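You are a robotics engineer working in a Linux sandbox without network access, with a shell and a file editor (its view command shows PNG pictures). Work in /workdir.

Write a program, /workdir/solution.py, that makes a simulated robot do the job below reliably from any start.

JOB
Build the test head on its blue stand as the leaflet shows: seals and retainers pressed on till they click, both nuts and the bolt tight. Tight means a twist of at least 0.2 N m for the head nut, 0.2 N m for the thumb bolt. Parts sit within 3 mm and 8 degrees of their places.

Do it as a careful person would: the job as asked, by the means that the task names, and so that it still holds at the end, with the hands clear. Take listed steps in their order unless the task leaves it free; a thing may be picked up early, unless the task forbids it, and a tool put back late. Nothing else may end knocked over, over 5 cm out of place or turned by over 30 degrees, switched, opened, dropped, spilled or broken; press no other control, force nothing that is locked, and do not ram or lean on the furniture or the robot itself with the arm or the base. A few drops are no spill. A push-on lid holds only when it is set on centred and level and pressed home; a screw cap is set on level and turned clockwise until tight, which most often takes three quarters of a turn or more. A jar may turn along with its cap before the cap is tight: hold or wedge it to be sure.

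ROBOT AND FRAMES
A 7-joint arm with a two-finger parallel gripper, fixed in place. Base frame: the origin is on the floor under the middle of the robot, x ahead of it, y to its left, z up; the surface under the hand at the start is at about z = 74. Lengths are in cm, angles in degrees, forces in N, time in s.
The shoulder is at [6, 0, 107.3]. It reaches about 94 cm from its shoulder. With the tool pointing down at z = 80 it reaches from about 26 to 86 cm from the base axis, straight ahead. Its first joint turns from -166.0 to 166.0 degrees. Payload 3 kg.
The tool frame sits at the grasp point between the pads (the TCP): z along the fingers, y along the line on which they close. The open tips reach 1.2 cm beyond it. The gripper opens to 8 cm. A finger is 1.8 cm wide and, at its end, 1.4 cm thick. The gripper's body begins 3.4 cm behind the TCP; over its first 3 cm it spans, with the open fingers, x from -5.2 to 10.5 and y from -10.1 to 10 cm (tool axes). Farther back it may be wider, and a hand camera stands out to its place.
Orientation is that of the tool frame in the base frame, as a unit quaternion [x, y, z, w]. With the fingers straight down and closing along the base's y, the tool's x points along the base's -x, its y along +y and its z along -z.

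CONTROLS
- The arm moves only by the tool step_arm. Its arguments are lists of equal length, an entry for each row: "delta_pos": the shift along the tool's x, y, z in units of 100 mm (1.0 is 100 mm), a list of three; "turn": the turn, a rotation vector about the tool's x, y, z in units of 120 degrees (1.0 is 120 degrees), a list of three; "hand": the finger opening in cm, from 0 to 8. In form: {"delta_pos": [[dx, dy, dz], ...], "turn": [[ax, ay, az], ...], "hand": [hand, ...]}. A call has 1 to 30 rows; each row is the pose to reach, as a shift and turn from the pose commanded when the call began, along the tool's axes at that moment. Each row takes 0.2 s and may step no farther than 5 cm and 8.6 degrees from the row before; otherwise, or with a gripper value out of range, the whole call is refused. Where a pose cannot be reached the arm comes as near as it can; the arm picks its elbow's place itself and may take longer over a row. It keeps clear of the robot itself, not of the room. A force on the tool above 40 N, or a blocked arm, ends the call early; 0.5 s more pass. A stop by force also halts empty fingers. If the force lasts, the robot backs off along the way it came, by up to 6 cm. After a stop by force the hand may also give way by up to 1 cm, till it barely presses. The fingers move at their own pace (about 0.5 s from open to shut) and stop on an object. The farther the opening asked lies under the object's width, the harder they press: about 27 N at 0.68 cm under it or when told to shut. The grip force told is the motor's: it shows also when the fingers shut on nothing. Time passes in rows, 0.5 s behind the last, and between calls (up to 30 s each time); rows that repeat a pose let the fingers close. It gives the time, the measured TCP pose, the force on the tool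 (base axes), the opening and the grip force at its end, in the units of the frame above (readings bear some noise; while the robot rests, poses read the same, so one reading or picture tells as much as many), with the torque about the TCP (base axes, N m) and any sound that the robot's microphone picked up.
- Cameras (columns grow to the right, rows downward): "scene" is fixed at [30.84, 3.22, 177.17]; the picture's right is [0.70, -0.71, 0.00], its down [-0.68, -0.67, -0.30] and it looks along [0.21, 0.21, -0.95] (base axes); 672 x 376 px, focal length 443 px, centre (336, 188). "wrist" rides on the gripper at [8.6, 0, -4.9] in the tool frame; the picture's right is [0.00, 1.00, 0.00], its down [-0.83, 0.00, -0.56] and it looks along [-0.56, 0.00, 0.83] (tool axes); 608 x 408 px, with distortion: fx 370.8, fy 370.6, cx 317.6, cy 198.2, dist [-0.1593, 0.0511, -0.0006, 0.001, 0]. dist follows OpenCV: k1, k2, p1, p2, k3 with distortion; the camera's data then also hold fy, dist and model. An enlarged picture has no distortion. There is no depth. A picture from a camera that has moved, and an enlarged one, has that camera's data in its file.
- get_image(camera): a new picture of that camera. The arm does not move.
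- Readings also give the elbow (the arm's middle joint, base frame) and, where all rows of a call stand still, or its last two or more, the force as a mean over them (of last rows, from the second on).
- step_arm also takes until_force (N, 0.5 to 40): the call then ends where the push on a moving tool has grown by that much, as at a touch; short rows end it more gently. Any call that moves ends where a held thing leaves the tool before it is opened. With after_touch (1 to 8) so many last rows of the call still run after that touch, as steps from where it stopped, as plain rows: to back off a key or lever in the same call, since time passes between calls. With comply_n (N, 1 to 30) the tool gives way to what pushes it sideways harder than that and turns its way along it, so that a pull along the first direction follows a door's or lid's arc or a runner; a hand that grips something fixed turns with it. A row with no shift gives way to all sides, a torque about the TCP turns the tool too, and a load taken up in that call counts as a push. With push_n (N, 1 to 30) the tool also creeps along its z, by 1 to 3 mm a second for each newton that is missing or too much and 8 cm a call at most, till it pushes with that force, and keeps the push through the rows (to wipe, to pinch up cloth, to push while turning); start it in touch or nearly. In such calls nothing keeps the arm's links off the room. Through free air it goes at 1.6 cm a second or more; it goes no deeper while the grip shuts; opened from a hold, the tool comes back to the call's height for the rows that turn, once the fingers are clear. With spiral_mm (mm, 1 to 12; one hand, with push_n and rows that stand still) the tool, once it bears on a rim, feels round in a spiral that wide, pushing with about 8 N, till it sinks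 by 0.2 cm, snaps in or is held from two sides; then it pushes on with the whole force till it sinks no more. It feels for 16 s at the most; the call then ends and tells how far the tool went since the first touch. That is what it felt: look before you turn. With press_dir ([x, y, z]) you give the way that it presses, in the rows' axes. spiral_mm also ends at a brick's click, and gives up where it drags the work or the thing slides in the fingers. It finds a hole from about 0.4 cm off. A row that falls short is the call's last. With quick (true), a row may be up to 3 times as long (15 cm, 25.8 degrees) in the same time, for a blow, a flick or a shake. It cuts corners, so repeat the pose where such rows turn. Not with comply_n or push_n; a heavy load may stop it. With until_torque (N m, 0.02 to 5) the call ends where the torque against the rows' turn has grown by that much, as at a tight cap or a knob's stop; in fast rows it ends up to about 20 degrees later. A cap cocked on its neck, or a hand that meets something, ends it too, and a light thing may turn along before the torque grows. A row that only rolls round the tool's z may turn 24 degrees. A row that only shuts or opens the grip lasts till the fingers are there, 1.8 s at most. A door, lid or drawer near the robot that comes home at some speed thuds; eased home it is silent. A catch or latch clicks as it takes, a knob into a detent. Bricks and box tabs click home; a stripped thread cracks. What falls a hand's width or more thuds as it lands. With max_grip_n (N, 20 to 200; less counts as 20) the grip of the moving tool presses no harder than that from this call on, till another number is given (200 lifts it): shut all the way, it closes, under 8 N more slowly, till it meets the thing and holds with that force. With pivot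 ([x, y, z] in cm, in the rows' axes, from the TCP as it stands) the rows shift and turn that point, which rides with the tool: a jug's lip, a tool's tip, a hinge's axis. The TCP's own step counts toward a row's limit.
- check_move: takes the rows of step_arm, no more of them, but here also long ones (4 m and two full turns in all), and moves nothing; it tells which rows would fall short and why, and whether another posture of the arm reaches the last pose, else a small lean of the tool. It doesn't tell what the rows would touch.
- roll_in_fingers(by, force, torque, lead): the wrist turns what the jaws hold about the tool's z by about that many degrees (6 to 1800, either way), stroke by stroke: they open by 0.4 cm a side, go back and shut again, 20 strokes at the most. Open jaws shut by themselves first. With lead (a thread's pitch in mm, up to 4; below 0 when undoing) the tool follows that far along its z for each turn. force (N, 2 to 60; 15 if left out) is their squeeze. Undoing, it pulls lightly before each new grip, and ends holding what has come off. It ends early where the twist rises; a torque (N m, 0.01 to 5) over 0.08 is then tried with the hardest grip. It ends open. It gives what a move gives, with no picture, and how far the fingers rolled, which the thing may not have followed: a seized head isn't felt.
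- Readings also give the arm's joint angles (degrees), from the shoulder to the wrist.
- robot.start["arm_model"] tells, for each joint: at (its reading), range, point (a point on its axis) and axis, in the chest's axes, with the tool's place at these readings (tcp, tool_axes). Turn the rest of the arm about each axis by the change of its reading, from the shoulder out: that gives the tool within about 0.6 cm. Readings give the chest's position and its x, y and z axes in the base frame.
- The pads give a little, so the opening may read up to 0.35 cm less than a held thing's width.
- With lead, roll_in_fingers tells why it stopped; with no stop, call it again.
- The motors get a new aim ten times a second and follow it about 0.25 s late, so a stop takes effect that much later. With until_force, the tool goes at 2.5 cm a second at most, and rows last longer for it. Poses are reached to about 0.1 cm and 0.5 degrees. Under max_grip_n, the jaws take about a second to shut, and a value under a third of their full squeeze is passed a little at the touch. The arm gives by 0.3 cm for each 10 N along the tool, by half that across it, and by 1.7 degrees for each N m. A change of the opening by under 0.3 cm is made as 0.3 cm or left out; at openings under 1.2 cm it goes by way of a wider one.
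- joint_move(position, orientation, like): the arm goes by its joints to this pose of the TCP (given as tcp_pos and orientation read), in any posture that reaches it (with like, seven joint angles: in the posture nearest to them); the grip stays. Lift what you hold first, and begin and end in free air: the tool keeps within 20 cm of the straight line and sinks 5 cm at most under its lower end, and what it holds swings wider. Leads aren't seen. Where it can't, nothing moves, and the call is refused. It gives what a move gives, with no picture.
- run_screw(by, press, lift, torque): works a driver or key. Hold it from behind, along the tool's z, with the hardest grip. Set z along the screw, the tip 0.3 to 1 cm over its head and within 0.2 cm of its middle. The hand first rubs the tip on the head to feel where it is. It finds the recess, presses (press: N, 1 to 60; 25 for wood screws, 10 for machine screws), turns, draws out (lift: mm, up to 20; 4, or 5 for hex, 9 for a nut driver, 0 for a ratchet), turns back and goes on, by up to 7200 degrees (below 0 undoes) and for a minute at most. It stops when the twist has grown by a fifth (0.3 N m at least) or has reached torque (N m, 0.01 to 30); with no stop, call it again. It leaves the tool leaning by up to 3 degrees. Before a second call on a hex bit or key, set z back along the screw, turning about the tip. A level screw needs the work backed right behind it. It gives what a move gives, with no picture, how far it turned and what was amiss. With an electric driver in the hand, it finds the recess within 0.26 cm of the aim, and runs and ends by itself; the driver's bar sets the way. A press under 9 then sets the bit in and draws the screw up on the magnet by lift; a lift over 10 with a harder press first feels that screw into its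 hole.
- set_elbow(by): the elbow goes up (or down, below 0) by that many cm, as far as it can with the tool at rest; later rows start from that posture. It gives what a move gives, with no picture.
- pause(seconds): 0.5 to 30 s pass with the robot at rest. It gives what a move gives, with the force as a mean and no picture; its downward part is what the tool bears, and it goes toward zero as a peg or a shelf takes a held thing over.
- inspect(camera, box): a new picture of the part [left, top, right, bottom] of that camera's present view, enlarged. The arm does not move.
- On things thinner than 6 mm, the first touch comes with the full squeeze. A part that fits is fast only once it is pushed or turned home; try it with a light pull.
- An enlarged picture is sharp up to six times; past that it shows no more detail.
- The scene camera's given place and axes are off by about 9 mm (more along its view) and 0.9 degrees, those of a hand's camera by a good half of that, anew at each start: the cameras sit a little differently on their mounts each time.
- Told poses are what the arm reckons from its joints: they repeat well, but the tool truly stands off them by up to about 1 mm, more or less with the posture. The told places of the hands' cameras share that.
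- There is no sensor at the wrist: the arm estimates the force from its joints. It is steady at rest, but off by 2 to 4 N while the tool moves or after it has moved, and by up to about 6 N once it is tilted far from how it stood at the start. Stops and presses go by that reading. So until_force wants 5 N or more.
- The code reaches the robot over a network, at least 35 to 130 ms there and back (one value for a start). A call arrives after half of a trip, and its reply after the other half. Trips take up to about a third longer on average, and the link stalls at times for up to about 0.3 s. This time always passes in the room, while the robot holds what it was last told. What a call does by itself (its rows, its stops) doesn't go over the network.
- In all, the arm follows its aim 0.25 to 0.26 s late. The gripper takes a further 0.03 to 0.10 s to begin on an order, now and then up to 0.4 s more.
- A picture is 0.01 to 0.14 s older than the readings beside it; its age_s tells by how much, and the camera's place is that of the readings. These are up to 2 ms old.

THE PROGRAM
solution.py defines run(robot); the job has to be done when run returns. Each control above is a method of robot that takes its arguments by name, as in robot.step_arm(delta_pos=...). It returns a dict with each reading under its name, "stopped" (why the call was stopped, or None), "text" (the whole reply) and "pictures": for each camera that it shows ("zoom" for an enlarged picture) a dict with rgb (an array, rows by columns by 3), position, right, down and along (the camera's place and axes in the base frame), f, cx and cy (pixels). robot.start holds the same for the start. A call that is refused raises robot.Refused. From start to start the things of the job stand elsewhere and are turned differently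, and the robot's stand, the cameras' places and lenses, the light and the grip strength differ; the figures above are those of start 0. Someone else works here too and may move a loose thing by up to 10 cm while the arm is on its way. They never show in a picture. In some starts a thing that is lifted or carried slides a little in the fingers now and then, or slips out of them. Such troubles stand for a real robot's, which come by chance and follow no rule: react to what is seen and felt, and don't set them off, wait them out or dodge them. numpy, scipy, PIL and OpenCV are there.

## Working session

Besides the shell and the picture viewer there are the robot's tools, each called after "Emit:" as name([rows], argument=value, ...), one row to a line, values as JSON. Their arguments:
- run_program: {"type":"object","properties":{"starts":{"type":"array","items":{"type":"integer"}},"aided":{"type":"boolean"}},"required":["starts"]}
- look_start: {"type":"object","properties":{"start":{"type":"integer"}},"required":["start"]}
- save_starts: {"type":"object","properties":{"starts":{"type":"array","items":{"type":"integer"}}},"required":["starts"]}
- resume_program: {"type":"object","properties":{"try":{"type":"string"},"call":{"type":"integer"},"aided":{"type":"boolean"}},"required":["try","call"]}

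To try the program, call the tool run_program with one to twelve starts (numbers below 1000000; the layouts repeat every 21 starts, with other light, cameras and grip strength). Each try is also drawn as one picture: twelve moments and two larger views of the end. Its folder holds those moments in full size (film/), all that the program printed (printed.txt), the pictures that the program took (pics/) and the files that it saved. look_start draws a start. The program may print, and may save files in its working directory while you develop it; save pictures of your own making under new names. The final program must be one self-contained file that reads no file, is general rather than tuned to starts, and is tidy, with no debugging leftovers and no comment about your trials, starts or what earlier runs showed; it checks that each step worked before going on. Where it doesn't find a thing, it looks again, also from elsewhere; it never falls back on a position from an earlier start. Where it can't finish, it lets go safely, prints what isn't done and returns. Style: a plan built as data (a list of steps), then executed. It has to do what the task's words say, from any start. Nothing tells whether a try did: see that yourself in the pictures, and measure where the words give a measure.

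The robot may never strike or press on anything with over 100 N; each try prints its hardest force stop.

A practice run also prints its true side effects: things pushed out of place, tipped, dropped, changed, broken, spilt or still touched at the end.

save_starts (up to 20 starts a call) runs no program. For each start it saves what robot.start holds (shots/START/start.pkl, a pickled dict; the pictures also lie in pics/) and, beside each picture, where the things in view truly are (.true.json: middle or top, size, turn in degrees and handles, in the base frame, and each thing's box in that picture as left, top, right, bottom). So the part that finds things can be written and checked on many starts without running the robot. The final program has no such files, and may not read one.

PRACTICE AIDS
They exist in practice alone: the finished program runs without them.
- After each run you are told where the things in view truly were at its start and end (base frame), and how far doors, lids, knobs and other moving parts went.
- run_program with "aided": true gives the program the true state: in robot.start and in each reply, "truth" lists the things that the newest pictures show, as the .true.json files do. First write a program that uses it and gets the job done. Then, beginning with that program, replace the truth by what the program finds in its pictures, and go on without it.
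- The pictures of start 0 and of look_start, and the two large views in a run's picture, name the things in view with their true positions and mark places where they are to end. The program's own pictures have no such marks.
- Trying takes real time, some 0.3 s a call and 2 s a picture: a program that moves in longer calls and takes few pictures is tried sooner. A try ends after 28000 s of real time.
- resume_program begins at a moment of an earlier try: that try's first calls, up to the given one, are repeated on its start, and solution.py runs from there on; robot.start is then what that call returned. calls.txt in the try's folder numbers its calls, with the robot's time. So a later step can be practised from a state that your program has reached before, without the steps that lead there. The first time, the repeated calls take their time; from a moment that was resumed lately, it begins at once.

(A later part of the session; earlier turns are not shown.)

```bash
cd /workdir; cat src/a_head.py src/b_geom.py src/c_parts.py
```

```text
"""Builds the test head on its stand, as the leaflet shows.

Lengths are in cm, angles in degrees, forces in N; poses are 4 x 4 matrices in the base frame.
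Parts are found and measured by fitting their edges to wrist camera pictures; grasps and paths
are chosen with a clearance model of the hand. PLAN, at the end, lists the steps.
"""
from dataclasses import dataclass, field, replace
from functools import cached_property

import cv2
import numpy as np
from numpy.linalg import inv, norm
from scipy.optimize import least_squares
from scipy.spatial import ConvexHull
from scipy.spatial.transform import Rotation


# ---------------------------------------------------------------- poses

X, Y, Z = np.eye(3)


class Trouble(Exception):
    """A step did not work as meant."""


class Lost(Trouble):
    """A part is not where it was thought to be."""

    def __init__(self, part):
        super().__init__(f'the {part.kind.name} is not where it was')
        self.part = part


def unit(v):
    return v / np.maximum(norm(v, axis=-1, keepdims=True), 1e-12)


def spin(rotvec):
    """Rotation matrix for a rotation vector in degrees."""
    return cv2.Rodrigues(np.radians(np.asarray(rotvec, float)))[0]


def rotvec(rot):
    return Rotation.from_matrix(rot).as_rotvec(degrees=True)


def true_axes(rot):
    """The rotation nearest to a matrix whose entries were rounded."""
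    left, _, right = np.linalg.svd(rot)
    return left @ right


def pose(at=(0, 0, 0), rot=np.eye(3)):
    out = np.eye(4)
    out[:3, :3], out[:3, 3] = rot, at
    return out


def apply(frame, points):
    return np.asarray(points, float) @ frame[:3, :3].T + frame[:3, 3]


def shifted(frame, by):
    return pose(frame[:3, 3] + by, frame[:3, :3])


def angle(a, b):
    return np.degrees(np.arctan2(norm(np.cross(a, b)), a @ b))


def swing(a, b):
    """The smallest rotation that takes direction a to direction b."""
    axis = np.cross(a, b)
    if norm(axis) < 1e-9:
        axis = np.cross(a, X if abs(a[0]) < 0.9 else Y)
    return spin(unit(axis) * angle(a, b))


def heading(v):
    return np.degrees(np.arctan2(v[1], v[0]))


def wrap(degrees):
    return (degrees + 180) % 360 - 180


def between(a, b, share):
    turn = spin(rotvec(b[:3, :3] @ a[:3, :3].T) * share)
    return pose(a[:3, 3] + (b[:3, 3] - a[:3, 3]) * share, turn @ a[:3, :3])


def spread(a, b, step):
    """Evenly spaced points inside the stretch from a to b."""
    count = max(1, round(norm(b - a) / step))
    return a + np.outer((np.arange(count) + 0.5) / count, b - a)


# ---------------------------------------------------------------- solids

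class Lathe:
    """A solid of revolution about z, from a profile of (radius, height) pairs."""

    def __init__(self, *profile, outline=False):
        self.profile, self.outline = np.array(profile, float), outline      # outline: it shows no creases
        way = unit(np.diff(self.profile, axis=0))
        sharp = np.r_[True, (way[1:] * way[:-1]).sum(1) < 0.9, True][:len(profile)]
        self.rings = self.profile[sharp & (self.profile[:, 0] > 0)]
        self.spans = np.c_[self.profile[:-1], self.profile[1:]]

    @staticmethod
    def circles(rings, step):
        counts = np.maximum(8, 2 * np.pi * rings[:, 0] / step).astype(int)
        turn = np.concatenate([(np.arange(n) + 0.5) * 2 * np.pi / n for n in counts])
        r, z = np.repeat(rings, counts, axis=0).T
        cos, sin = np.cos(turn), np.sin(turn)
        return np.c_[r * cos, r * sin, z], np.c_[-sin, cos, 0 * z]

    def edges(self, eye, step):
        """Points and tangents of the creases, and of the outline as seen from the eye."""
        points, tangents = self.circles(self.rings, step)
        if self.outline:
            behind = ~self.hides(points, unit(points - eye), 0.1)
            points, tangents = points[behind], tangents[behind]
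        found = [(points, tangents)]
        far, toward = np.hypot(*eye[:2]), np.arctan2(eye[1], eye[0])
        for r0, z0, r1, z1 in self.spans[self.spans[:, 3] - self.spans[:, 1] > step / 2]:
            radius_at_eye = r0 + (r1 - r0) * (eye[2] - z0) / (z1 - z0)
            if abs(radius_at_eye) < far:
                for turn in toward + np.array([-1, 1]) * np.arccos(radius_at_eye / far):
                    out = np.array([np.cos(turn), np.sin(turn), 0])
                    a, b = out * r0 + Z * z0, out * r1 + Z * z1
                    points = spread(a, b, step)
                    found.append((points, np.tile(unit(b - a), (len(points), 1))))
        return [np.concatenate(column) for column in zip(*found)]

    def hides(self, points, rays, slack):
        """Which rays meet the solid, farther than slack from their start."""
        r0, z0, r1, z1 = self.spans.T
        slope = (r1 - r0) / np.where(z1 == z0, 1e-9, z1 - z0)
        (px, py, pz), (dx, dy, dz) = points.T[:, :, None], rays.T[:, :, None]
        flat, hit = z1 == z0, np.zeros(len(points), bool)
        with np.errstate(all='ignore'):
            t = (z0[flat] - pz) / dz
            r = np.hypot(px + t * dx, py + t * dy)
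            hit |= ((t > slack) & ((r - r0[flat]) * (r - r1[flat]) < 0)).any(1)
            r0, z0, z1, slope = r0[~flat], z0[~flat], z1[~flat], slope[~flat]
            here, growth = r0 + slope * (pz - z0), slope * dz
            a, b = dx * dx + dy * dy - growth ** 2, px * dx + py * dy - here * growth
            root = np.sqrt(b * b - a * (px * px + py * py - here ** 2))
            for t in ((-b - root) / a, (-b + root) / a):
                z = pz + t * dz
                hit |= ((t > slack) & ((z - z0) * (z - z1) < 0)).any(1)
        return hit

    def skin(self, step):
        rings = [spread(span[:2], span[2:], step) for span in self.spans]
        return self.circles(np.concatenate(rings + [self.rings]), step)[0]


class Hull:
    """A convex solid, from its corners."""

    def __init__(self, corners):
        self.corners = np.array(corners, float)
        hull = ConvexHull(self.corners)
        self.planes, self.triangles = np.unique(hull.equations.round(6), axis=0), self.corners[hull.simplices]
        self.creases = [self.corners[np.delete(hull.simplices[i], k)]
                        for i, others in enumerate(hull.neighbors) for k, j in enumerate(others)
                        if i < j and hull.equations[i, :3] @ hull.equations[j, :3] < 0.95]

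    def edges(self, eye, step):
        points = [spread(a, b, step) for a, b in self.creases]
        tangents = unit(np.array([b - a for a, b in self.creases]))
        return np.concatenate(points), np.repeat(tangents, [len(p) for p in points], axis=0)

    def hides(self, points, rays, slack):
        height = points @ self.planes[:, :3].T + self.planes[:, 3]
        rate = rays @ self.planes[:, :3].T
        t = -height / np.where(rate == 0, 1e-9, rate)
        enter, leave = np.where(rate < 0, t, -np.inf).max(1), np.where(rate >= 0, t, np.inf).min(1)
        return leave > np.maximum(enter, 0) + slack

    def distances(self, points):
        """At least how far each point is outside; below 0 inside."""
        return (points @ self.planes[:, :3].T + self.planes[:, 3]).max(1)

    def skin(self, step):
        points = [self.corners, self.edges(None, step)[0]]
        for a, b, c in self.triangles:
            for share in spread(np.zeros(1), np.ones(1), step / max(norm(b - a), norm(c - a)))[:, 0]:
                points.append(spread(a + (b - a) * share, a + (c - a) * share, step))
        return np.concatenate(points)


def block(xs, ys, zs):
    return Hull([(x, y, z) for x in xs for y in ys for z in zs])


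class Shape:
    """Solids, each with its pose; a bare solid stands at the origin."""

    def __init__(self, *solids):
        self.solids = [s if isinstance(s, tuple) else (s, np.eye(4)) for s in solids]
        self.skins = {}

    def __add__(self, other):
        return Shape(*self.solids, *other.solids)

    def at(self, frame):
        return Shape(*[(solid, frame @ own) for solid, own in self.solids])

    def hides(self, points, eye, slack=0.04):
        rays, hidden = unit(eye - points), np.zeros(len(points), bool)
        for solid, own in self.solids:
            left = ~hidden
            hidden[left] = solid.hides(apply(inv(own), points[left]), rays[left] @ own[:3, :3], slack)
        return hidden

    def edges(self, eye, step):
        """Points and tangents of the edges that can be seen from the eye."""
        found = [(solid.edges(apply(inv(own), eye), step), own) for solid, own in self.solids]
        points = np.concatenate([apply(own, p) for (p, _), own in found])
        tangents = np.concatenate([t @ own[:3, :3].T for (_, t), own in found])
        seen = ~self.hides(points, eye)
        return points[seen], tangents[seen]

    def skin(self, step=0.3):
        """Points that cover the surface."""
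        if step not in self.skins:
            points = np.concatenate([apply(own, s.skin(step)) for s, own in self.solids])
            if len(points) > 2000:
                points = points[np.unique((points / step).round(), axis=0, return_index=True)[1]]
            self.skins[step] = points
        return self.skins[step]


    def wrapping(self):
        """A box that holds the shape."""
        return block(*zip(self.skin().min(0), self.skin().max(0)))


# ---------------------------------------------------------------- the things of the job
# A part's origin is the middle of its foot, z up as it is built in. The stand's -y faces the robot.

BENCH = 74.0
PLATE = 3.4                 # top of the stand's plate, over the bench
POCKET = 0.25               # depth of the valve pockets
DECK = PLATE + 3.6          # top of the cylinder head's body
STEMS = [np.array([side * 2.1, -0.9, 0]) for side in (-1, 1)]
STUDS = [np.array([side * 6.6, 0, 0]) for side in (-1, 1)]
DOWELS = [np.array([side * 1.5, 1.72, 0]) for side in (-1, 1)]
POST = np.array([0, 1.72, 0])
PEDESTALS = [np.array([-9.0, y, 0]) for y in (-8, -2)]


def slab(x, y, low, high):
    return block((-x, x), (-y, y), (low, high))


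def mouth(radius, height):
    """The rim of a hole in a level face."""
    return Lathe((radius, height), (radius - 0.01, height))


def pin(radius, low, high, tip, chamfer):
    return Lathe((radius, low), (radius, high - chamfer), (tip, high), (0, high))


def each(solid, places):
    return [(solid, pose(at)) for at in places]


def valve(radius):
    return Shape(Lathe((0, 0), (radius, 0), (radius, 0.17), (0.8, 0.6), (0.5, 1.05), (0.348, 1.7), (0.348, 7.4),
                       (0.28, 7.46), (0.28, 7.64), (0.348, 7.7), (0.348, 8.89), (0.25, 9), (0, 9)))


def rocker(side):
    xs = (side * 1.65, side * 2.55)
    shaft = Lathe((0.5, 1.08), (0.5, 1.62), (0.845, 1.62), (0.845, 2.58), (0.5, 2.58), (0.5, 3.02), (0.42, 3.1),
                  (0, 3.1))
    return [(shaft, pose(Z * 6.39, spin(Y * 90 * side))),
            Hull([(x, y, z) for x in xs for y, z in ((-3.1, 5.62), (-3.1, 6.28), (-0.6, 5.73), (-0.6, 6.96))]),
            Hull([(x, y, z) for x in xs for y, z in ((2.0, 6.2), (2.0, 6.79), (0.6, 5.73), (0.6, 6.96))]),
            (Lathe((0, 5.65), (0.22, 5.65), (0.22, 7.48), (0, 7.48)), pose((side * 2.1, 1.6, 0)))]


CORNERS = [np.array([x, y, 1]) for x in (-1, 1) for y in (-1, 1)]
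STAND = Shape(
    Hull([sign * corner for sign in CORNERS for corner in
          ((10.55, 5.55, 0), (10.27, 5.83, 0), (10.55, 5.55, 1.07), (10.27, 5.83, 1.07), (10.27, 5.55, 1.35))]),
    slab(8.53, 3.59, 1.35, PLATE - 0.03),
    *each(pin(0.395, PLATE, 7.18, 0.3, 0.1), STUDS),
    *each(pin(0.46, 1.35, 1.63, 0.46, 0.01), [sign * (9.45, 4.73, 0) for sign in CORNERS]),
    (mouth(1.76, PLATE), pose(STEMS[0])), (mouth(1.51, PLATE), pose(STEMS[1])))
BOARD_PEGS = Shape((Lathe((0.9, 0.8), (0.9, 5.78), (0.44, 5.78), (0.44, 4.8)), pose((8.6, 7.1, 0))),
                   *each(pin(0.3, 0.8, 1.55, 0.18, 0.2), [(-3, 7.5, 0), (0, 7.5, 0)]))
BOARD = BOARD_PEGS + Shape(slab(12.48, 11.48, 0, 0.8), *each(Lathe((0.9, 0.8), (0.9, 1.5), (0, 1.5)), PEDESTALS))
LEAFLET = Shape(Hull([(x, y, z) for x in (-21.1, 21.1) for y, z in ((0, 0), (0.2, 0), (14.4, 26.6), (14.5, 26.4))]))

HEAD = Shape(
    slab(4.58, 2.75, 0, 3.6), (mouth(0.545, 3.6), pose(POST)),
    *[block((side * 4.58, side * 8.06), (-1.46, 1.46), (0, 2.06)) for side in (-1, 1)],
    *each(mouth(0.455, 2.06), STUDS), *each(pin(0.3, 3.6, 4.52, 0.185, 0.2), DOWELS),
    *each(Lathe((0.575, 3.6), (0.575, 4.72), (0.515, 4.78), (0.39, 4.78), (0.39, 3.8)), STEMS))
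NUT = Shape(Lathe((0.435, 0), (0.855, 0), (0.855, 0.5), (1.3, 0.5), (1.3, 1.39), (1.24, 1.45), (0.535, 1.45),
                  (0.435, 1.34), (0.435, 0)))
SEAT = Shape(Lathe((0.62, 0), (1.348, 0), (1.348, 0.3), (1.293, 0.355), (0.84, 0.355), (0.84, 0.58), (0.76, 0.66),
                   (0.67, 0.66), (0.62, 0.61), (0.62, 0)))
SEAL = Shape(Lathe((0.66, 0), (0.775, 0), (0.775, 0.42), (0.725, 0.485), (0.775, 0.55), (0.775, 0.94),
                   (0.675, 1.045), (0.49, 1.045), (0.39, 0.945), (0.39, 0.55), (0.5, 0.45), (0.61, 0.45),
                   (0.61, 0.05), (0.66, 0)))
SPRING = Shape(Lathe((0.92, 0), (1.12, 0), (1.19, 0.1), (1.19, 3.1), (1.12, 3.2), (0.92, 3.2), (0.92, 0)))
SPRING_OUTLINE = Shape(Lathe((0, 0), (1.12, 0), (1.19, 0.1), (1.19, 3.1), (1.12, 3.2), (0, 3.2), outline=True))
RETAINER = Shape(Lathe((0.41, 0), (0.8, 0), (0.8, 0.38), (1.247, 0.38), (1.247, 0.945), (1.19, 1), (0.576, 1),
                       (0.576, 1.005), (0.41, 1.005), (0.41, 0)))
CAP = Shape(Lathe((0, 0.7), (0.39, 0.7), (0.39, 0), (0.65, 0), (0.65, 0.55), (0.6, 0.605), (0.65, 0.66),
                  (0.65, 0.915), (0.554, 1.02), (0, 1.02)))
CARRIER = Shape(slab(2.17, 0.97, 0, 1.07), slab(1.08, 0.975, 1.07, 7.38), mouth(0.655, 7.383),
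                *each(mouth(0.33, 1.07), [(-1.5, 0, 0), (1.5, 0, 0)]), *rocker(-1), *rocker(1))
BOLT = Shape(Lathe((0, 0), (0.27, 0), (0.39, 0.15), (0.39, 8.13), (0.69, 8.13), (0.775, 8.21), (0.775, 8.82),
                   (1.2, 8.82), (1.28, 8.9), (1.28, 9.82), (1.2, 9.9), (0, 9.9)))


@dataclass(eq=False)
class Grip:
    """The pads close on the line from a to b, along across; on a round part, from any side."""
    a: np.ndarray
    b: np.ndarray
    width: float
    across: np.ndarray = None


def band(low, high, width):
    return Grip(Z * low, Z * high, width)


@dataclass(eq=False)
class Kind:
    name: str
    shape: Shape
    count: int = 1
    colour: str = ''
    leans: tuple = ()       # the leans at which it may come to rest
    steady: float = 0.0     # it falls back on its foot from this lean
    tips: float = 0.0       # how high over its foot the finger tips end when it is built in
    grips: tuple = ()       # the first is the one it is built in with

    @property
    def round(self):
        return len(self.shape.solids) == 1

    @property
    def middle(self):
        return (self.shape.skin().min(0) + self.shape.skin().max(0)) / 2

    @property
    def size(self):
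        return np.ptp(self.shape.skin(), axis=0).max()


ANY = (0, 30, 58, 90, 122, 150, 180)
INTAKE = Kind('intake valve', valve(1.6), 1, 'steel', (0, 98), 15, 7.3, (band(5, 8.9, 0.7),))
EXHAUST = Kind('exhaust valve', valve(1.35), 1, 'black', (0, 96.5), 15, 7.3, (band(5, 8.9, 0.7),))
HEADS = Kind('cylinder head', HEAD, 1, 'steel', (0,), 15, 2.6, (Grip(Z * 0.5, Z * 3.5, 5.6, Y),))
NUTS = Kind('head nut', NUT, 2, 'brass', ANY, 35, 0.7, (band(0.5, 1.4, 2.62),))
SEATS = Kind('spring seat', SEAT, 2, 'brass', ANY, 70, -0.1, (band(0, 0.33, 2.7),))
SEALS = Kind('stem seal', SEAL, 2, 'green', ANY, 45, 0.3, (band(0, 0.95, 1.55),))
SPRINGS = Kind('valve spring', SPRING, 2, 'red', (0, 25, 65, 90), 25, 1.7, (band(0.3, 3.1, 2.38),))
RETAINERS = Kind('spring retainer', RETAINER, 2, 'black', ANY, 30, 0.42, (band(0.38, 0.96, 2.5),))
CAPS = Kind('lash cap', CAP, 2, 'steel', ANY, 40, 0.3, (band(0, 0.92, 1.3),))
CARRIERS = Kind('rocker carrier', CARRIER, 1, 'orange', (0, 75, 98), 8, 5.8,
                (Grip(Z * 4.5, Z * 7.3, 2.0, Y), Grip(Z * 6.0, Z * 6.8, 6.2, X)))
BOLTS = Kind('thumb bolt', BOLT, 1, 'black', (84,), 0, 8.9, (band(8.85, 9.87, 2.6),))
KINDS = (CARRIERS, HEADS, SPRINGS, SEALS, BOLTS, EXHAUST, RETAINERS, SEATS, NUTS, INTAKE, CAPS)


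@dataclass(eq=False)
class Thing:
    kind: Kind
    pose: np.ndarray
    loose: bool = True
    score: float = 0.0      # how well it matched the picture it was found in

    @property
    def shape(self):
        return self.kind.shape.at(self.pose)

    @property
    def skin(self):
        return apply(self.pose, self.kind.shape.skin(0.8 if self.kind.shape is LEAFLET else 0.3))

    @property
    def middle(self):
        return apply(self.pose, self.kind.middle)

    @property
    def lean(self):
        return angle(self.pose[:3, 2], Z)


# The hand in tool axes; a finger has the face of its pad at y = 0.
TIP = 1.2
FINGER = Shape(block((-0.9, 0.9), (0, 1.45), (-0.55, TIP)),
               Hull([(x, y, z) for x in (-1, 1) for y, z in
                     ((0.1, -0.55), (1.5, 0), (2.7, -2.2), (2.7, -3.4), (0.1, -3.4))]))
BODY = Shape(Hull([sign * corner for sign in CORNERS for corner in
                   ((1.9, 10.2, -3.35), (2.6, 10.3, -4.2), (3.3, 10.3, -10))]),
             block((-5.4, -2.8), (-1.9, 1.9), (-8.5, -4.3)),
             Hull([(x, y, z) for y in (-1.7, 1.7) for x, z in
                   ((1.9, -4.6), (9.6, -4.6), (11, -5.7), (11, -10), (1.9, -10))]),
             slab(6, 6, -30, -10))
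MOUNT = pose((8.6, 0, -4.9), spin(Y * -34.25) @ spin(Z * 90))


def fingers(gap):
    return FINGER.at(pose(Y * gap / 2)) + FINGER.at(pose(-Y * gap / 2, spin(Z * 180)))
```

```bash
cd /workdir; cat src/d_view.py src/e_arm.py
```

```text
# ---------------------------------------------------------------- fitting shapes to pictures

def nudged(frame, step):
    """The pose shifted by step[:3] and turned about its own origin by step[3:] (radians)."""
    return pose(frame[:3, 3] + step[:3], spin(np.degrees(step[3:])) @ frame[:3, :3])


def offset(frame, base):
    """The step that nudges base onto frame."""
    return np.r_[frame[:3, 3] - base[:3, 3], np.radians(rotvec(frame[:3, :3] @ base[:3, :3].T))]


def stiffness(shift, turn, axes=np.eye(3)):
    """Weight of a pose known to within shift (cm) and turn (degrees) along the given axes."""
    sigma = np.r_[np.broadcast_to(shift, 3), np.radians(np.broadcast_to(turn, 3))]
    both = np.kron(np.eye(2), axes)
    return both @ np.diag(sigma ** -2.0) @ both.T


@dataclass
class Fit:
    pose: np.ndarray
    score: float = 0.0      # how much of the shape's edges the picture shows, 0 to 1
    weight: np.ndarray = field(default_factory=lambda: np.zeros((6, 6)))


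@dataclass(eq=False)
class View:
    """A picture without distortion, and the pose of the camera that took it."""
    rgb: np.ndarray
    f: float
    centre: np.ndarray
    frame: np.ndarray
    tool: np.ndarray = None
    hand: Shape = field(default_factory=Shape)
    screen: Shape = field(default_factory=Shape)    # what may stand between the camera and the thing looked for

    def __post_init__(self):
        self.size, self.maps = np.array(self.rgb.shape[1::-1]), {}

    @property
    def eye(self):
        return self.frame[:3, 3]

    @cached_property
    def tone(self):
        return cv2.GaussianBlur(np.log(self.rgb.astype(np.float32) + 20), (0, 0), 0.9)

    def project(self, points):
        seen = apply(inv(self.frame), points)
        return self.centre + self.f * seen[..., :2] / np.maximum(seen[..., 2:], 0.5)

    def holds(self, pixels, border=2):
        return ((pixels > border) & (pixels < self.size - 1 - border)).all(-1)

    def pixel_size(self, point):
        return max(1.0, (point - self.eye) @ self.frame[:3, 2]) / self.f

    def on_level(self, pixels, height):
        """Where the rays through these pixels meet a level plane."""
        flat = (np.asarray(pixels) - self.centre) / self.f
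        rays = np.concatenate([flat, np.ones_like(flat[..., :1])], -1) @ self.frame[:3, :3].T
        return self.eye + rays * (height - self.eye[2]) / np.minimum(rays[..., 2:], -1e-3)

    def covered(self, points, margin):
        """The mask of pixels within margin (cm) of these points."""
        mask, pixels = np.zeros(self.tone.shape[:2], np.uint8), self.project(points)
        column, row = pixels[self.holds(pixels, 0)].round().astype(int).T
        mask[row, column] = 1
        width = 2 * min(30, round(margin / self.pixel_size(points.mean(0)))) + 1
        return cv2.dilate(mask, cv2.getStructuringElement(cv2.MORPH_ELLIPSE, (width, width))) > 0

    def outline(self, shape, frame, spacing):
        """The shape's visible edge points, with their pixels and their normals in the picture."""
        points, tangents = shape.at(frame).edges(self.eye, spacing * self.pixel_size(frame[:3, 3]))
        pixels = self.project(points)
        along = self.project(points + 0.01 * tangents) - pixels
        keep = self.holds(pixels) & (norm(along, axis=1) > 0.002 / self.pixel_size(frame[:3, 3]))
        keep[keep] = ~self.screen.hides(points[keep], self.eye)
        return points[keep], pixels[keep], unit(along[keep]) @ [[0, 1], [-1, 0]]

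    def crossings(self, pixels, normals, reach):
        """The strongest edges across each point: their distances in pixels, their weights 0 to 1."""
        steps = np.arange(-reach - 2, reach + 3)
        line = pixels[:, None] + normals[:, None] * steps[:, None]
        sideways = (normals @ [[0, 1], [-1, 0]])[:, None]
        tones = sum(cv2.remap(self.tone, (line + s * sideways).astype(np.float32), None, cv2.INTER_LINEAR,
                              borderMode=cv2.BORDER_REPLICATE) for s in (-1.5, 0, 1.5)) / 3
        slope = norm(tones[:, 2:] - tones[:, :-2], axis=2) / 2
        left, middle, right = slope[:, :-2], slope[:, 1:-1], slope[:, 2:]
        strength = np.where((middle >= left) & (middle > right), middle, 0)
        where = steps[2:-2] + 0.5 * (right - left) / np.maximum(2 * middle - left - right, 1e-6)
        best = np.argsort(-strength, axis=1)[:, :6]
        strength = np.take_along_axis(strength, best, 1)
        return np.take_along_axis(where, best, 1), strength ** 2 / (strength ** 2 + 0.025 ** 2)

    def slopes(self, points, pixels, normals, origin):
        """How far each edge point moves along its normal, for each way of nudging the pose."""
        depth = (points - self.eye) @ self.frame[:3, 2]
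        across = np.c_[normals * self.f, -((pixels - self.centre) * normals).sum(1)] / depth[:, None]
        across = across @ self.frame[:3, :3].T
        return np.c_[across, np.cross(points - origin, across)]

    def edge_maps(self, cell):
        """For eight directions, how clearly an edge runs through each cell of so many pixels."""
        if cell not in self.maps:
            gx, gy = (cv2.Sobel(self.tone, -1, dx, 1 - dx, scale=1 / 8) for dx in (1, 0))
            xx, xy, yy = (cv2.blur((a * b).sum(2), (3, 3)) for a, b in ((gx, gx), (gx, gy), (gy, gy)))
            maps = []
            for turn in np.arange(8) * np.pi / 8:
                cos, sin = float(np.cos(turn)), float(np.sin(turn))
                share = ((cos * cos * xx + 2 * cos * sin * xy + sin * sin * yy) / (xx + yy + 0.013 ** 2)) ** 2
                pooled = cv2.dilate(share, np.ones((cell | 1, cell | 1)))[::cell, ::cell]
                maps.append(cv2.GaussianBlur(pooled, (0, 0), 0.6))
            self.maps[cell] = np.array(maps)
        return self.maps[cell]

    def seek(self, shape, guesses, radius, grain, level=False):
        """Slides each guess over the picture, by up to radius (cm), to where its edges match best."""
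        size = self.pixel_size(guesses[0][:3, 3])
        cell = max(1, round(grain / size))
        span = int(radius / size / cell) + 1
        maps = np.pad(self.edge_maps(cell), ((0, 0), (span, span + 1), (span, span + 1)))
        windows = np.lib.stride_tricks.sliding_window_view(maps, (2 * span + 1,) * 2, (1, 2))
        found = []
        for guess in guesses:
            points, pixels, normals = self.outline(shape, guess, max(4, 2 * cell))
            if len(points) < 8:
                continue
            column, row = np.round(pixels / cell).astype(int).T
            way = np.round(np.arctan2(normals[:, 1], normals[:, 0]) * 8 / np.pi).astype(int) % 8
            scores = windows[way, row, column].mean(0)
            slide = (np.array(np.unravel_index(scores.argmax(), scores.shape))[::-1] - span) * cell
            middle = points.mean(0)
            if level:
                move = self.on_level(self.project(middle) + slide, middle[2]) - middle
            else:
                move = self.frame[:3, :2] @ slide * self.pixel_size(middle)
            found.append(Fit(shifted(guess, move), float(scores.max())))
        return sorted(found, key=lambda fit: -fit.score)

    def fit(self, shape, start, hold, prior=None, reach=0.15):
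        """Draws the shape onto the picture's edges from up to reach (cm) away; hold ties it to prior."""
        prior = start if prior is None else prior
        result = Fit(start)
        first = np.clip(reach / self.pixel_size(start[:3, 3]), 3, 40)
        for span in (first, max(3, first / 2.5), 3):
            points, pixels, normals = self.outline(shape, result.pose, 4)
            if len(points) < 12:
                return Fit(result.pose)
            where, weights = self.crossings(pixels, normals, int(span) + 1)
            slopes = self.slopes(points, pixels, normals, result.pose[:3, 3])
            away, step = offset(result.pose, prior), np.zeros(6)
            trust = min(1.0, 60 / len(points))
            for blur in np.geomspace(span / 2, max(0.9, span / 6), 8):
                shares = weights * np.exp(-0.5 * ((where - (slopes @ step)[:, None]) / blur) ** 2)
                support = shares.max(1)
                shares /= shares.sum(1, keepdims=True) + 0.15
                weight = (slopes.T * shares.sum(1)) @ slopes * trust
                step = np.linalg.solve(weight + hold, slopes.T @ (shares * where).sum(1) * trust - hold @ away)
            result = Fit(nudged(result.pose, step), support.mean(), weight)
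        return result


    def explained(self, shape, frame):
        """The share of the picture's edges on the shape that are edges of the shape."""
        if 'ridges' not in self.maps:
            gx, gy = (cv2.Sobel(self.tone, -1, dx, 1 - dx, scale=1 / 8) for dx in (1, 0))
            thin = cv2.Canny((gx * 2000).astype(np.int16), (gy * 2000).astype(np.int16), 20, 30, L2gradient=True)
            square = (gx ** 2 + gy ** 2).sum(2)
            self.maps['ridges'] = (thin > 0) * square / (square + 0.04 ** 2)
        points = self.outline(shape, frame, 2)[0]
        if len(points) < 12:
            return 0.0
        inside = self.maps['ridges'] * self.covered(apply(frame, shape.skin()), 0.3)
        return (inside * self.covered(points, 2.4 * self.pixel_size(points.mean(0)))).sum() / (inside.sum() + 1)


# ---------------------------------------------------------------- the arm

DOWN = np.diag([-1.0, 1.0, -1.0])   # fingers down, the camera on the side of -x
OPEN = 8.0


def upright(yaw, tilt=0.0):
    """Tool axes that close level; a tilt above 0 raises the camera."""
    return spin(Z * yaw) @ spin(Y * tilt) @ DOWN


class Chain:
    """The arm's joints: where they put the tool, and which angles reach a pose."""

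    def __init__(self, start):
        model, chest = start['arm_model'], np.array(start['chest position'])
        self.zero, self.axes = np.array(model['at']), unit(np.array(model['axis']))
        self.points = np.array(model['point']) + chest
        self.tool = pose(np.array(model['tcp']) + chest, true_axes(np.array(model['tool_axes']).T))
        self.low, self.high = np.array(model['range']).T + np.array([[4], [-4]])
        self.low[5] = 12    # a straighter wrist flips over

    def forward(self, joints):
        """For each row of angles: the tool's pose, and a point and the direction of each axis."""
        frames = np.tile(np.eye(4), (len(joints), 1, 1))
        points, axes = [], []
        for point, axis, turn in zip(self.points, self.axes, (joints - self.zero).T):
            points.append(frames[:, :3, :3] @ point + frames[:, :3, 3])
            axes.append(frames[:, :3, :3] @ axis)
            link = np.tile(np.eye(4), (len(joints), 1, 1))
            link[:, :3, :3] = Rotation.from_rotvec(np.outer(turn, axis), degrees=True).as_matrix()
            link[:, :3, 3] = point - link[:, :3, :3] @ point
            frames = frames @ link
        return frames @ self.tool, np.stack(points, 1), np.stack(axes, 1)

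    def solve(self, tools):
        """Angles that reach these poses with the elbow up, and how far each posture is from a limit."""
        tools = np.asarray(tools)
        wrists = tools[:, :3, 3] - 20 * tools[:, :3, 2]
        joints = np.tile([0.0, 20, 0, 110, 0, 50, 0], (len(tools), 1))
        joints[:, 0] = np.degrees(np.arctan2(wrists[:, 1], wrists[:, 0]))
        yaws = np.degrees(np.arctan2(tools[:, 1, 1], tools[:, 0, 1])) - 90
        joints[:, 6] = wrap(joints[:, 0] - yaws + 45) - 45
        for count in range(24):
            reached, points, axes = self.forward(joints)
            turn = Rotation.from_matrix(tools[:, :3, :3] @ reached[:, :3, :3].transpose(0, 2, 1))
            error = np.c_[(tools - reached)[:, :3, 3] / 30, turn.as_rotvec()]
            if abs(error).max() < 1e-4:
                break
            slope = np.concatenate([np.cross(axes, reached[:, None, :3, 3] - points) / 30, axes], 2)
            slope[:, 2] = 0
            step = np.linalg.solve(slope @ slope.transpose(0, 2, 1) + 1e-3 * np.eye(7), slope @ error[..., None])
            step = np.degrees(step[..., 0])
            joints += step * np.minimum(1, 25 / (abs(step).max(1, keepdims=True) + 1e-9))
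            joints[:, 6] = wrap(joints[:, 6] + 45) - 45
            joints[:, :6] = np.clip(joints[:, :6], self.low[:6] - 1, self.high[:6] + 1)
        room = np.minimum(joints - self.low, self.high - joints)
        room[:, 3] = np.minimum(room[:, 3], joints[:, 3] - 33)      # the arm is stretched out at 27
        return joints, np.where(abs(error).max(1) < 1e-3, room.min(1), -1)


class Arm:
    """Moves the tool along rows of poses and keeps the latest readings."""

    def __init__(self, robot):
        self.robot, self.chain = robot, Chain(robot.start)
        self.opening = OPEN
        self.note(robot.start)

    def note(self, reply):
        self.tool = pose(reply['tcp_pos'], Rotation.from_quat(reply['orientation']).as_matrix())
        self.joints, self.gap = np.array(reply['joint angles']), reply['finger_gap']
        self.force, self.moment = np.array(reply['wrist_force']), np.array(reply['moment'])
        return reply

    def rows(self, steps, openings=None, **options):
        """One call of rows, each a pose in the axes of the tool as it is aimed now."""
        openings = np.broadcast_to(self.opening if openings is None else openings, len(steps))
        self.opening = float(np.clip(openings[-1], 0, OPEN))
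        return self.note(self.robot.step_arm(
            delta_pos=[(step[:3, 3] / 10).tolist() for step in steps],
            turn=[(rotvec(step[:3, :3]) / 120).tolist() for step in steps],
            hand=np.clip(openings, 0, OPEN).tolist(), **options))

    def follow(self, waypoints, pace=4.5, **options):
        """Goes through the waypoints by at most pace (cm) a row; the reply tells of a stop."""
        track = [self.tool]
        for point in waypoints:
            last = track[-1]
            turn = norm(rotvec(point[:3, :3] @ last[:3, :3].T))
            count = int(max(norm(point[:3, 3] - last[:3, 3]) / pace, turn / 7.5)) + 1
            track += [between(last, point, (k + 1) / count) for k in range(count)]
        aim, track = track[0], track[1:]
        while track:
            count = 1
            while count < min(30, len(track)) and norm(rotvec(track[count][:3, :3] @ aim[:3, :3].T)) < 150:
                count += 1
            reply = self.rows([inv(aim) @ point for point in track[:count]], **options)
            aim, track = track[count - 1], track[count:]
            if reply['stopped'] or norm(aim[:3, 3] - self.tool[:3, 3]) > 1.5:
                break
        return reply

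    def grip(self, opening, **options):
        """Sets the fingers, with the tool at rest."""
        return self.rows([np.eye(4)], opening, **options)

    def take_posture(self, tool):
        """Brings the elbow back up over the arm, with the tool at this pose."""
        joints, room = self.chain.solve([tool])
        if room[0] >= 0:
            try:
                self.note(self.robot.joint_move(position=tool[:3, 3].tolist(), like=joints[0].tolist(),
                                                orientation=Rotation.from_matrix(tool[:3, :3]).as_quat().tolist()))
            except self.robot.Refused:
                pass
```

```bash
cd /workdir; cat src/f_scene.py src/g_eye.py src/h_parts_finding.py
```

```text
# ---------------------------------------------------------------- what stands where, and ways round it

class Scene:
    """The things on the bench, as far as they are known."""

    def __init__(self):
        self.things = []
        self.stand = self.board = self.leaflet = None
        self.hue = None         # the bench's colour
        self.area = None        # an outline within which there is bench

    def add(self, kind, frame, loose=True):
        self.things.append(Thing(kind, frame, loose))
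        return self.things[-1]

    def of(self, kind):
        return [thing for thing in self.things if thing.kind is kind]

    def floor(self, points):
        """The height of the level surface under each point."""
        height = np.full(points.shape[:-1], BENCH)
        for thing, decks in ((self.stand, [(0, 0, 10.4, 5.7, 1.35), (0, 0, 8.5, 3.6, PLATE)]),
                             (self.board, [(0, 0, 12.5, 11.5, 0.8)] + [(*at[:2], 0.7, 0.7, 1.5) for at in PEDESTALS])):
            if thing:
                x, y, _ = np.moveaxis(apply(inv(thing.pose), points), -1, 0)
                for mid_x, mid_y, half_x, half_y, top in decks:
                    height[(abs(x - mid_x) < half_x) & (abs(y - mid_y) < half_y)] = BENCH + top
        return height

    def screen(self, eye, point, radius, *skipped):
        """The things that may hide some of what lies within radius of the point."""
        way, found = unit(eye - point), Shape()
        for thing in self.things:
            if thing not in skipped:
                skin = thing.skin - point
                ahead = skin @ way
                if (norm(skin - np.outer(ahead, way), axis=1)[ahead > -radius] < radius + 0.5).any():
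                    found += thing.shape
        return found


class Obstacles:
    """Tells how far the hand keeps from a set of things and from the bench."""
    FAR = 2.5

    def __init__(self, scene, *skipped):
        self.floor = scene.floor
        self.skins = [thing.skin for thing in scene.things if thing not in skipped] + [-Z[None] * 100]
        self.lows = np.array([skin.min(0) for skin in self.skins]) - self.FAR
        self.highs = np.array([skin.max(0) for skin in self.skins]) + self.FAR

    def clearance(self, hand, tool):
        """The least distance of a shape of hulls, riding on the tool, from anything; FAR at most."""
        placed = hand.at(tool).solids
        corners = [apply(frame, solid.corners) for solid, frame in placed]
        every = np.concatenate(corners)
        least = min(self.FAR, (every[:, 2] - self.floor(every)).min())
        for (solid, frame), box in zip(placed, corners):
            low, high = box.min(0), box.max(0)
            for index in np.flatnonzero(((high > self.lows) & (low < self.highs)).all(1)):
                skin = self.skins[index]
                near = skin[((skin > low - least) & (skin < high + least)).all(1)] if least > 0 else skin[:0]
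                if len(near):
                    least = min(least, solid.distances(apply(inv(frame), near)).min())
        return least

    def along(self, hand, waypoints, enough=0.0):
        """The least clearance on the way through the waypoints; gives up once it is below enough."""
        least = self.clearance(hand, waypoints[0])
        for a, b in zip(waypoints, waypoints[1:]):
            length = norm(b[:3, 3] - a[:3, 3]) + norm(rotvec(b[:3, :3] @ a[:3, :3].T)) / 5
            count = int(length / 1.2) + 1
            for k in range(count):
                if least < enough:
                    return least
                least = min(least, self.clearance(hand, between(a, b, (k + 1) / count)))
        return least


class Mover:
    """Takes the hand, and what it holds, round the things of the scene."""

    def __init__(self, arm, scene):
        self.arm, self.scene = arm, scene

    def route(self, goal, hand, obstacles):
        """Waypoints up, across and down to the goal, no higher than is needed; or None."""
        arm, start = self.arm, self.arm.tool
        needed = [min(0.6, obstacles.clearance(hand, end) - 0.12) for end in (start, goal)]
        lower, upper = sorted((start[2, 3], goal[2, 3]))
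        heights = [(start[2, 3], goal[2, 3])] + [(max(start[2, 3], h), max(goal[2, 3], h)) for h in
                                                 np.r_[lower + 3:upper:4, upper + np.array([0, 2, 4, 7, 10, 14, 20, 27])]]
        for first, last in heights:
            ends = [shifted(start, Z * (first - start[2, 3])), shifted(goal, Z * (last - goal[2, 3]))]
            joints, room = arm.chain.solve(ends)
            if room[1] < 0:
                continue
            joints[0, 6] = arm.joints[6] + wrap(joints[0, 6] - arm.joints[6])
            shares = np.linspace(0, 1, int(abs(joints[1] - joints[0]).max() / 12) + 2)
            across = arm.chain.forward(joints[0] + np.outer(shares, joints[1] - joints[0]))[0]
            errors = offset(ends[0], across[0]), offset(ends[1], across[-1])
            across = [nudged(point, (1 - share) * errors[0] + share * errors[1]) for point, share in zip(across, shares)]
            free = min(1.2, *[max(0.6, obstacles.clearance(hand, end)) - 0.12 for end in (start, goal)])
            free = free if (first, last) == heights[0] else 1.2
            if (obstacles.along(hand, across, free) >= free
                    and obstacles.along(hand, [start, ends[0]], needed[0]) >= needed[0]
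                    and obstacles.along(hand, [ends[1], goal], needed[1]) >= needed[1]):
                return across, joints[1]
        return None

    def go(self, goal, load=None, opening=None):
        """Brings the tool to the goal; load is the thing in the fingers, with its pose in tool axes."""
        arm = self.arm
        opening = arm.opening if opening is None else opening
        hand = BODY + fingers(arm.gap)
        if load:
            hand += Shape((load.kind.shape.wrapping(), load.pose))
        elif abs(opening - arm.gap) > 0.2:
            hand += fingers(opening)
        obstacles = Obstacles(self.scene, load)
        found = self.route(goal, hand, obstacles)
        if not found:
            raise Trouble('there is no free way for the hand')
        across, posture = found
        arm.opening = opening
        stopped = arm.follow(across + [goal])['stopped']
        if abs(arm.joints[2]) > 25 and not stopped and obstacles.clearance(hand, goal) > 1.2:
            arm.take_posture(goal)
        if stopped or norm(arm.tool[:3, 3] - goal[:3, 3]) > 1:
            raise Trouble(f'the hand did not get through ({stopped})')


# ---------------------------------------------------------------- the wrist camera

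class Eye:
    """Takes pictures with the wrist camera and knows how that truly sits on its mount."""

    def __init__(self, arm, scene):
        self.arm, self.scene = arm, scene
        self.lens = arm.robot.start['pictures']['wrist']
        self.correction = np.eye(4)

    def aim(self, target, yaw, tilt, distance, share=0.0):
        """The tool pose that shows the target from that far, share of a focal length over the middle."""
        camera = pose(target, upright(yaw, tilt) @ MOUNT[:3, :3]) @ pose(-unit(Z - Y * share) * distance)
        return camera @ inv(MOUNT)

    def box(self, points):
        """The part of the camera's own picture that holds these points."""
        lens, size = self.lens, np.array(self.lens['rgb'].shape[1::-1])
        if points is None:
            return [0, 0, *size.tolist()]
        seen = apply(inv(self.arm.tool @ MOUNT @ self.correction), points)
        flat = np.clip(seen[:, :2] / np.maximum(seen[:, 2:], 1), -1.2, 1.2)
        square = (flat ** 2).sum(1, keepdims=True)
        flat *= 1 + lens['dist'][0] * square + lens['dist'][1] * square ** 2
        pixels = np.clip(flat * lens['f'] + (lens['cx'], lens['cy']), 0, size)
        low, high = pixels.min(0), pixels.max(0)
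        half = size / 2 * np.clip(((high - low + 6) / size).max(), 1 / 6, 1)
        middle = np.clip((low + high) / 2, half, size - half)
        return np.r_[middle - half, middle + half].round().astype(int).tolist()

    def view(self, points=None):
        """A new picture, enlarged as far as these points allow."""
        picture = self.arm.robot.inspect(camera='wrist', box=self.box(points))['pictures']['zoom']
        told = pose(picture['position'], true_axes(np.c_[picture['right'], picture['down'], picture['along']]))
        tool = told @ inv(MOUNT)
        hand = fingers(self.arm.gap).at(tool)
        centre = np.array([picture['cx'], picture['cy']]) - 0.5
        return View(picture['rgb'], picture['f'], centre, told @ self.correction, tool, hand, hand)

    def place(self, view):
        """Gives an earlier picture the camera's pose as it is known now."""
        view.frame = view.tool @ MOUNT @ self.correction
        return view

    def calibrate(self, views, stand):
        """Finds the camera's pose on its mount, and the stand's, from pictures of the stand."""
        for reach in (0.5, 0.15, 0.08):
            sightings = []
            for view in map(self.place, views):
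                start = view.seek(STAND, [stand.pose], 4 * reach, reach / 4)[0].pose
                fit = view.fit(STAND, start, stiffness(1, 2), reach=reach)
                if fit.score > 0.35:
                    spread_ = inv(fit.weight + stiffness(5, 10)) + inv(stiffness(0.04, 0.06))
                    sightings.append((view.tool @ MOUNT, inv(view.frame) @ fit.pose, np.linalg.cholesky(inv(spread_)).T))
            if len(sightings) < 3:
                raise Trouble('the stand is not seen clearly enough')
            level = pose((*stand.pose[:2, 3], BENCH), spin(Z * heading(stand.pose[:3, 0])))

            def residuals(steps):
                camera, where = nudged(np.eye(4), steps[:6]), nudged(level, steps[6:])
                errors = [root @ offset(told @ camera @ seen, where) for told, seen, root in sightings]
                return np.r_[np.concatenate(errors), steps / (0.5, 0.5, 0.8, 0.01, 0.01, 0.01, 9, 9, 0.02, 5e-4, 5e-4, 1)]

            result = least_squares(residuals, np.zeros(12), loss='soft_l1', f_scale=2)
            self.correction, stand.pose = nudged(np.eye(4), result.x[:6]), nudged(level, result.x[6:])
        return result


# ---------------------------------------------------------------- telling parts in pictures

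def colours(view):
    """Masks of the pixels of each colour that parts have."""
    if 'colours' not in view.maps:
        red, green, blue = np.moveaxis(view.tone, 2, 0)
        warm, yellow = red - green, green - blue
        view.maps['colours'] = {
            'green': (warm < -0.22) & (yellow > 0.08),
            'red': (warm > 0.4) & (yellow < 0.2 + 0.08 * warm),
            'orange': (warm > 0.36) & (yellow > 0.2 + 0.08 * warm),
            'brass': (abs(warm - 0.15) < 0.22) & (yellow > 0.45),
            'black': (green < np.percentile(green, 75) - 0.62) & (np.hypot(warm, yellow) < 0.25)}
        view.maps['colours']['steel'] = ~np.any(list(view.maps['colours'].values()), axis=0)
    return view.maps['colours']


def solid(mask, gap):
    """The outlines of a mask's patches, with gaps of so many pixels closed."""
    disc = cv2.getStructuringElement(cv2.MORPH_ELLIPSE, (int(gap) | 1,) * 2)
    closed = cv2.morphologyEx(mask.astype(np.uint8), cv2.MORPH_CLOSE, disc)
    return cv2.findContours(closed, cv2.RETR_EXTERNAL, cv2.CHAIN_APPROX_NONE)[0]


def looks(view, kind, near):
    """The picture and the shape to fit; a spring's coils are painted over, which leaves a plain outline."""
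    if kind is not SPRINGS:
        return view, kind.shape
    if 'painted' not in view.maps:
        outlines = solid(colours(view)['red'], min(1.1 / view.pixel_size(near), 90))
        view.maps['painted'] = replace(view, rgb=cv2.drawContours(view.rgb.copy(), outlines, -1, (200, 0, 0), -1))
    view.maps['painted'].screen = view.screen
    return view.maps['painted'], SPRING_OUTLINE


def strange(view, scene):
    """The mask of what stands on the bench and looks like neither bench nor board."""
    rows, columns = np.indices(view.tone.shape[:2])
    ground = view.on_level(np.stack([columns, rows], -1), BENCH + 0.5)
    hue, light = -np.diff(view.tone, axis=2), view.tone[..., 1]
    on_board = (abs(apply(inv(scene.board.pose), ground)[..., :2]) < (12.5, 11.5)).all(-1)
    plain = norm(hue - scene.hue, axis=2) < 0.12
    if plain.sum() < 2000:
        return plain & False
    plain = norm(hue - np.median(hue[plain], 0), axis=2) < 0.075
    bench = [c for c in solid(cv2.erode(plain.astype(np.uint8), np.ones((5, 5))), 1) if cv2.contourArea(c) > 1500]
    if not bench:
        return plain & False
    inside = cv2.fillConvexPoly(np.zeros(plain.shape, np.uint8), cv2.convexHull(np.concatenate(bench)), 1) > 0
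    if on_board.sum() > 200:
        near_board = cv2.dilate(on_board.astype(np.uint8), np.ones((7, 7))) > 0
        inner = cv2.erode(on_board.astype(np.uint8), np.ones((7, 7))) > 0
        plain = plain & ~inner | near_board & (norm(hue - np.median(hue[on_board], 0), axis=2) < 0.11)
    usual = cv2.medianBlur((light * 45).astype(np.uint8), 41) / 45
    return (~plain | (light > usual + 0.25) | (light < usual - 0.6)) & inside & (norm(ground[..., :2], axis=2) < 105)


def patches(view, mask, area):
    """The thickest point, on the bench, of each patch of at least this area (cm2) that is seen whole."""
    found = []
    for outline in solid(cv2.morphologyEx(mask.astype(np.uint8), cv2.MORPH_OPEN, np.ones((2, 2))), 3):
        depth = cv2.distanceTransform(cv2.drawContours(np.zeros(mask.shape, np.uint8), [outline], -1, 1, -1),
                                      cv2.DIST_L2, 3)
        pixel = np.argwhere(depth > 0.85 * depth.max())[:, ::-1]
        pixel = pixel[norm(pixel - pixel.mean(0), axis=1).argmin()]
        point = view.on_level(pixel, BENCH + 1)
        size = view.pixel_size(point)
        if (depth > 0).sum() * size ** 2 > area and depth.max() * size > 0.27 and view.holds(pixel, 2 * depth.max()):
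            found.append((depth.max(), point))
    return [point for _, point in sorted(found, key=lambda patch: -patch[0])]


def rests(kind):
    """The turns in which a part of this kind may lie."""
    turns = []
    for lean in kind.leans:
        count = 1 if kind.round and lean % 180 == 0 else int(np.clip(kind.size * 5, 12, 60))
        sides = (0,) if kind.round or not lean else (0, 180, 90, 270) if lean < 90 else (180,)
        turns += [spin(Z * yaw) @ spin(X * lean) @ spin(Z * side)
                  for yaw in np.arange(count) * 360 / count for side in sides]
    return turns


def settled(scene, view, kind, frame):
    """The pose moved along the line of sight till the part rests on what is under it."""
    skin = apply(frame, kind.shape.skin())
    skin = skin[np.argsort(skin[:, 2])[(np.linspace(0, 0.99, 250) ** 2 * len(skin)).astype(int)]]
    way = unit(skin.mean(0) - view.eye)
    moves = np.outer(np.arange(-1.3, 1.3, 0.02), way / -way[2])
    points = skin + moves[:, None]
    gaps = (points[..., 2] - scene.floor(points)).min(1)
    touching = np.flatnonzero((gaps[:-1] >= 0) & (gaps[1:] < 0))
    return shifted(frame, moves[touching[0]]) if len(touching) else frame


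def fit_resting(scene, view, kind, guesses, radius, tries=1):
    """The best fit of a part that rests near one of these poses."""
    grain = max(0.05, radius / 14, kind.size / 35 * (len(guesses) > 1))
    view, shape = looks(view, kind, guesses[0][:3, 3])
    best = Fit(guesses[0])
    for found in view.seek(shape, guesses, radius, grain, level=True)[:tries]:
        lean = angle(found.pose[:3, 2], Z)
        level = lean < 1 or lean > 179
        hold = stiffness((1, 1, 0.03), (0.2, 0.2, 10)) if level else stiffness((1, 1, 0.3), 12)
        fit = view.fit(shape, found.pose, hold, reach=max(2 * grain, 0.1 if level else 0.25))
        fit = view.fit(shape, settled(scene, view, kind, fit.pose), hold + stiffness((9, 9, 0.05), 90), reach=0.08)
        fit.parts = fit.score, view.explained(shape, fit.pose)
        fit.score = np.sqrt(fit.score * fit.parts[1])
        best = fit if fit.score > best.score else best
    return best


def identify(scene, view, kind, point):
    """The best fit of a part of this kind, in any way it may lie, about where the point is seen."""
    guesses = []
    for turn in rests(kind):
        height = -((kind.shape.skin() - kind.middle) @ turn[2]).min()
        middle = view.on_level(view.project(point), scene.floor(point[None])[0] + height)
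        guesses.append(pose(middle - turn @ kind.middle, turn))
    groups = [[g for g in guesses if abs(angle(g[:3, 2], Z) - lean) < 1] for lean in kind.leans]
    fits = [fit_resting(scene, view, kind, group, 0.25 + 0.5 * kind.size, 1 + (len(group) > 1)) for group in groups]
    return max(fits, key=lambda fit: fit.score)
```

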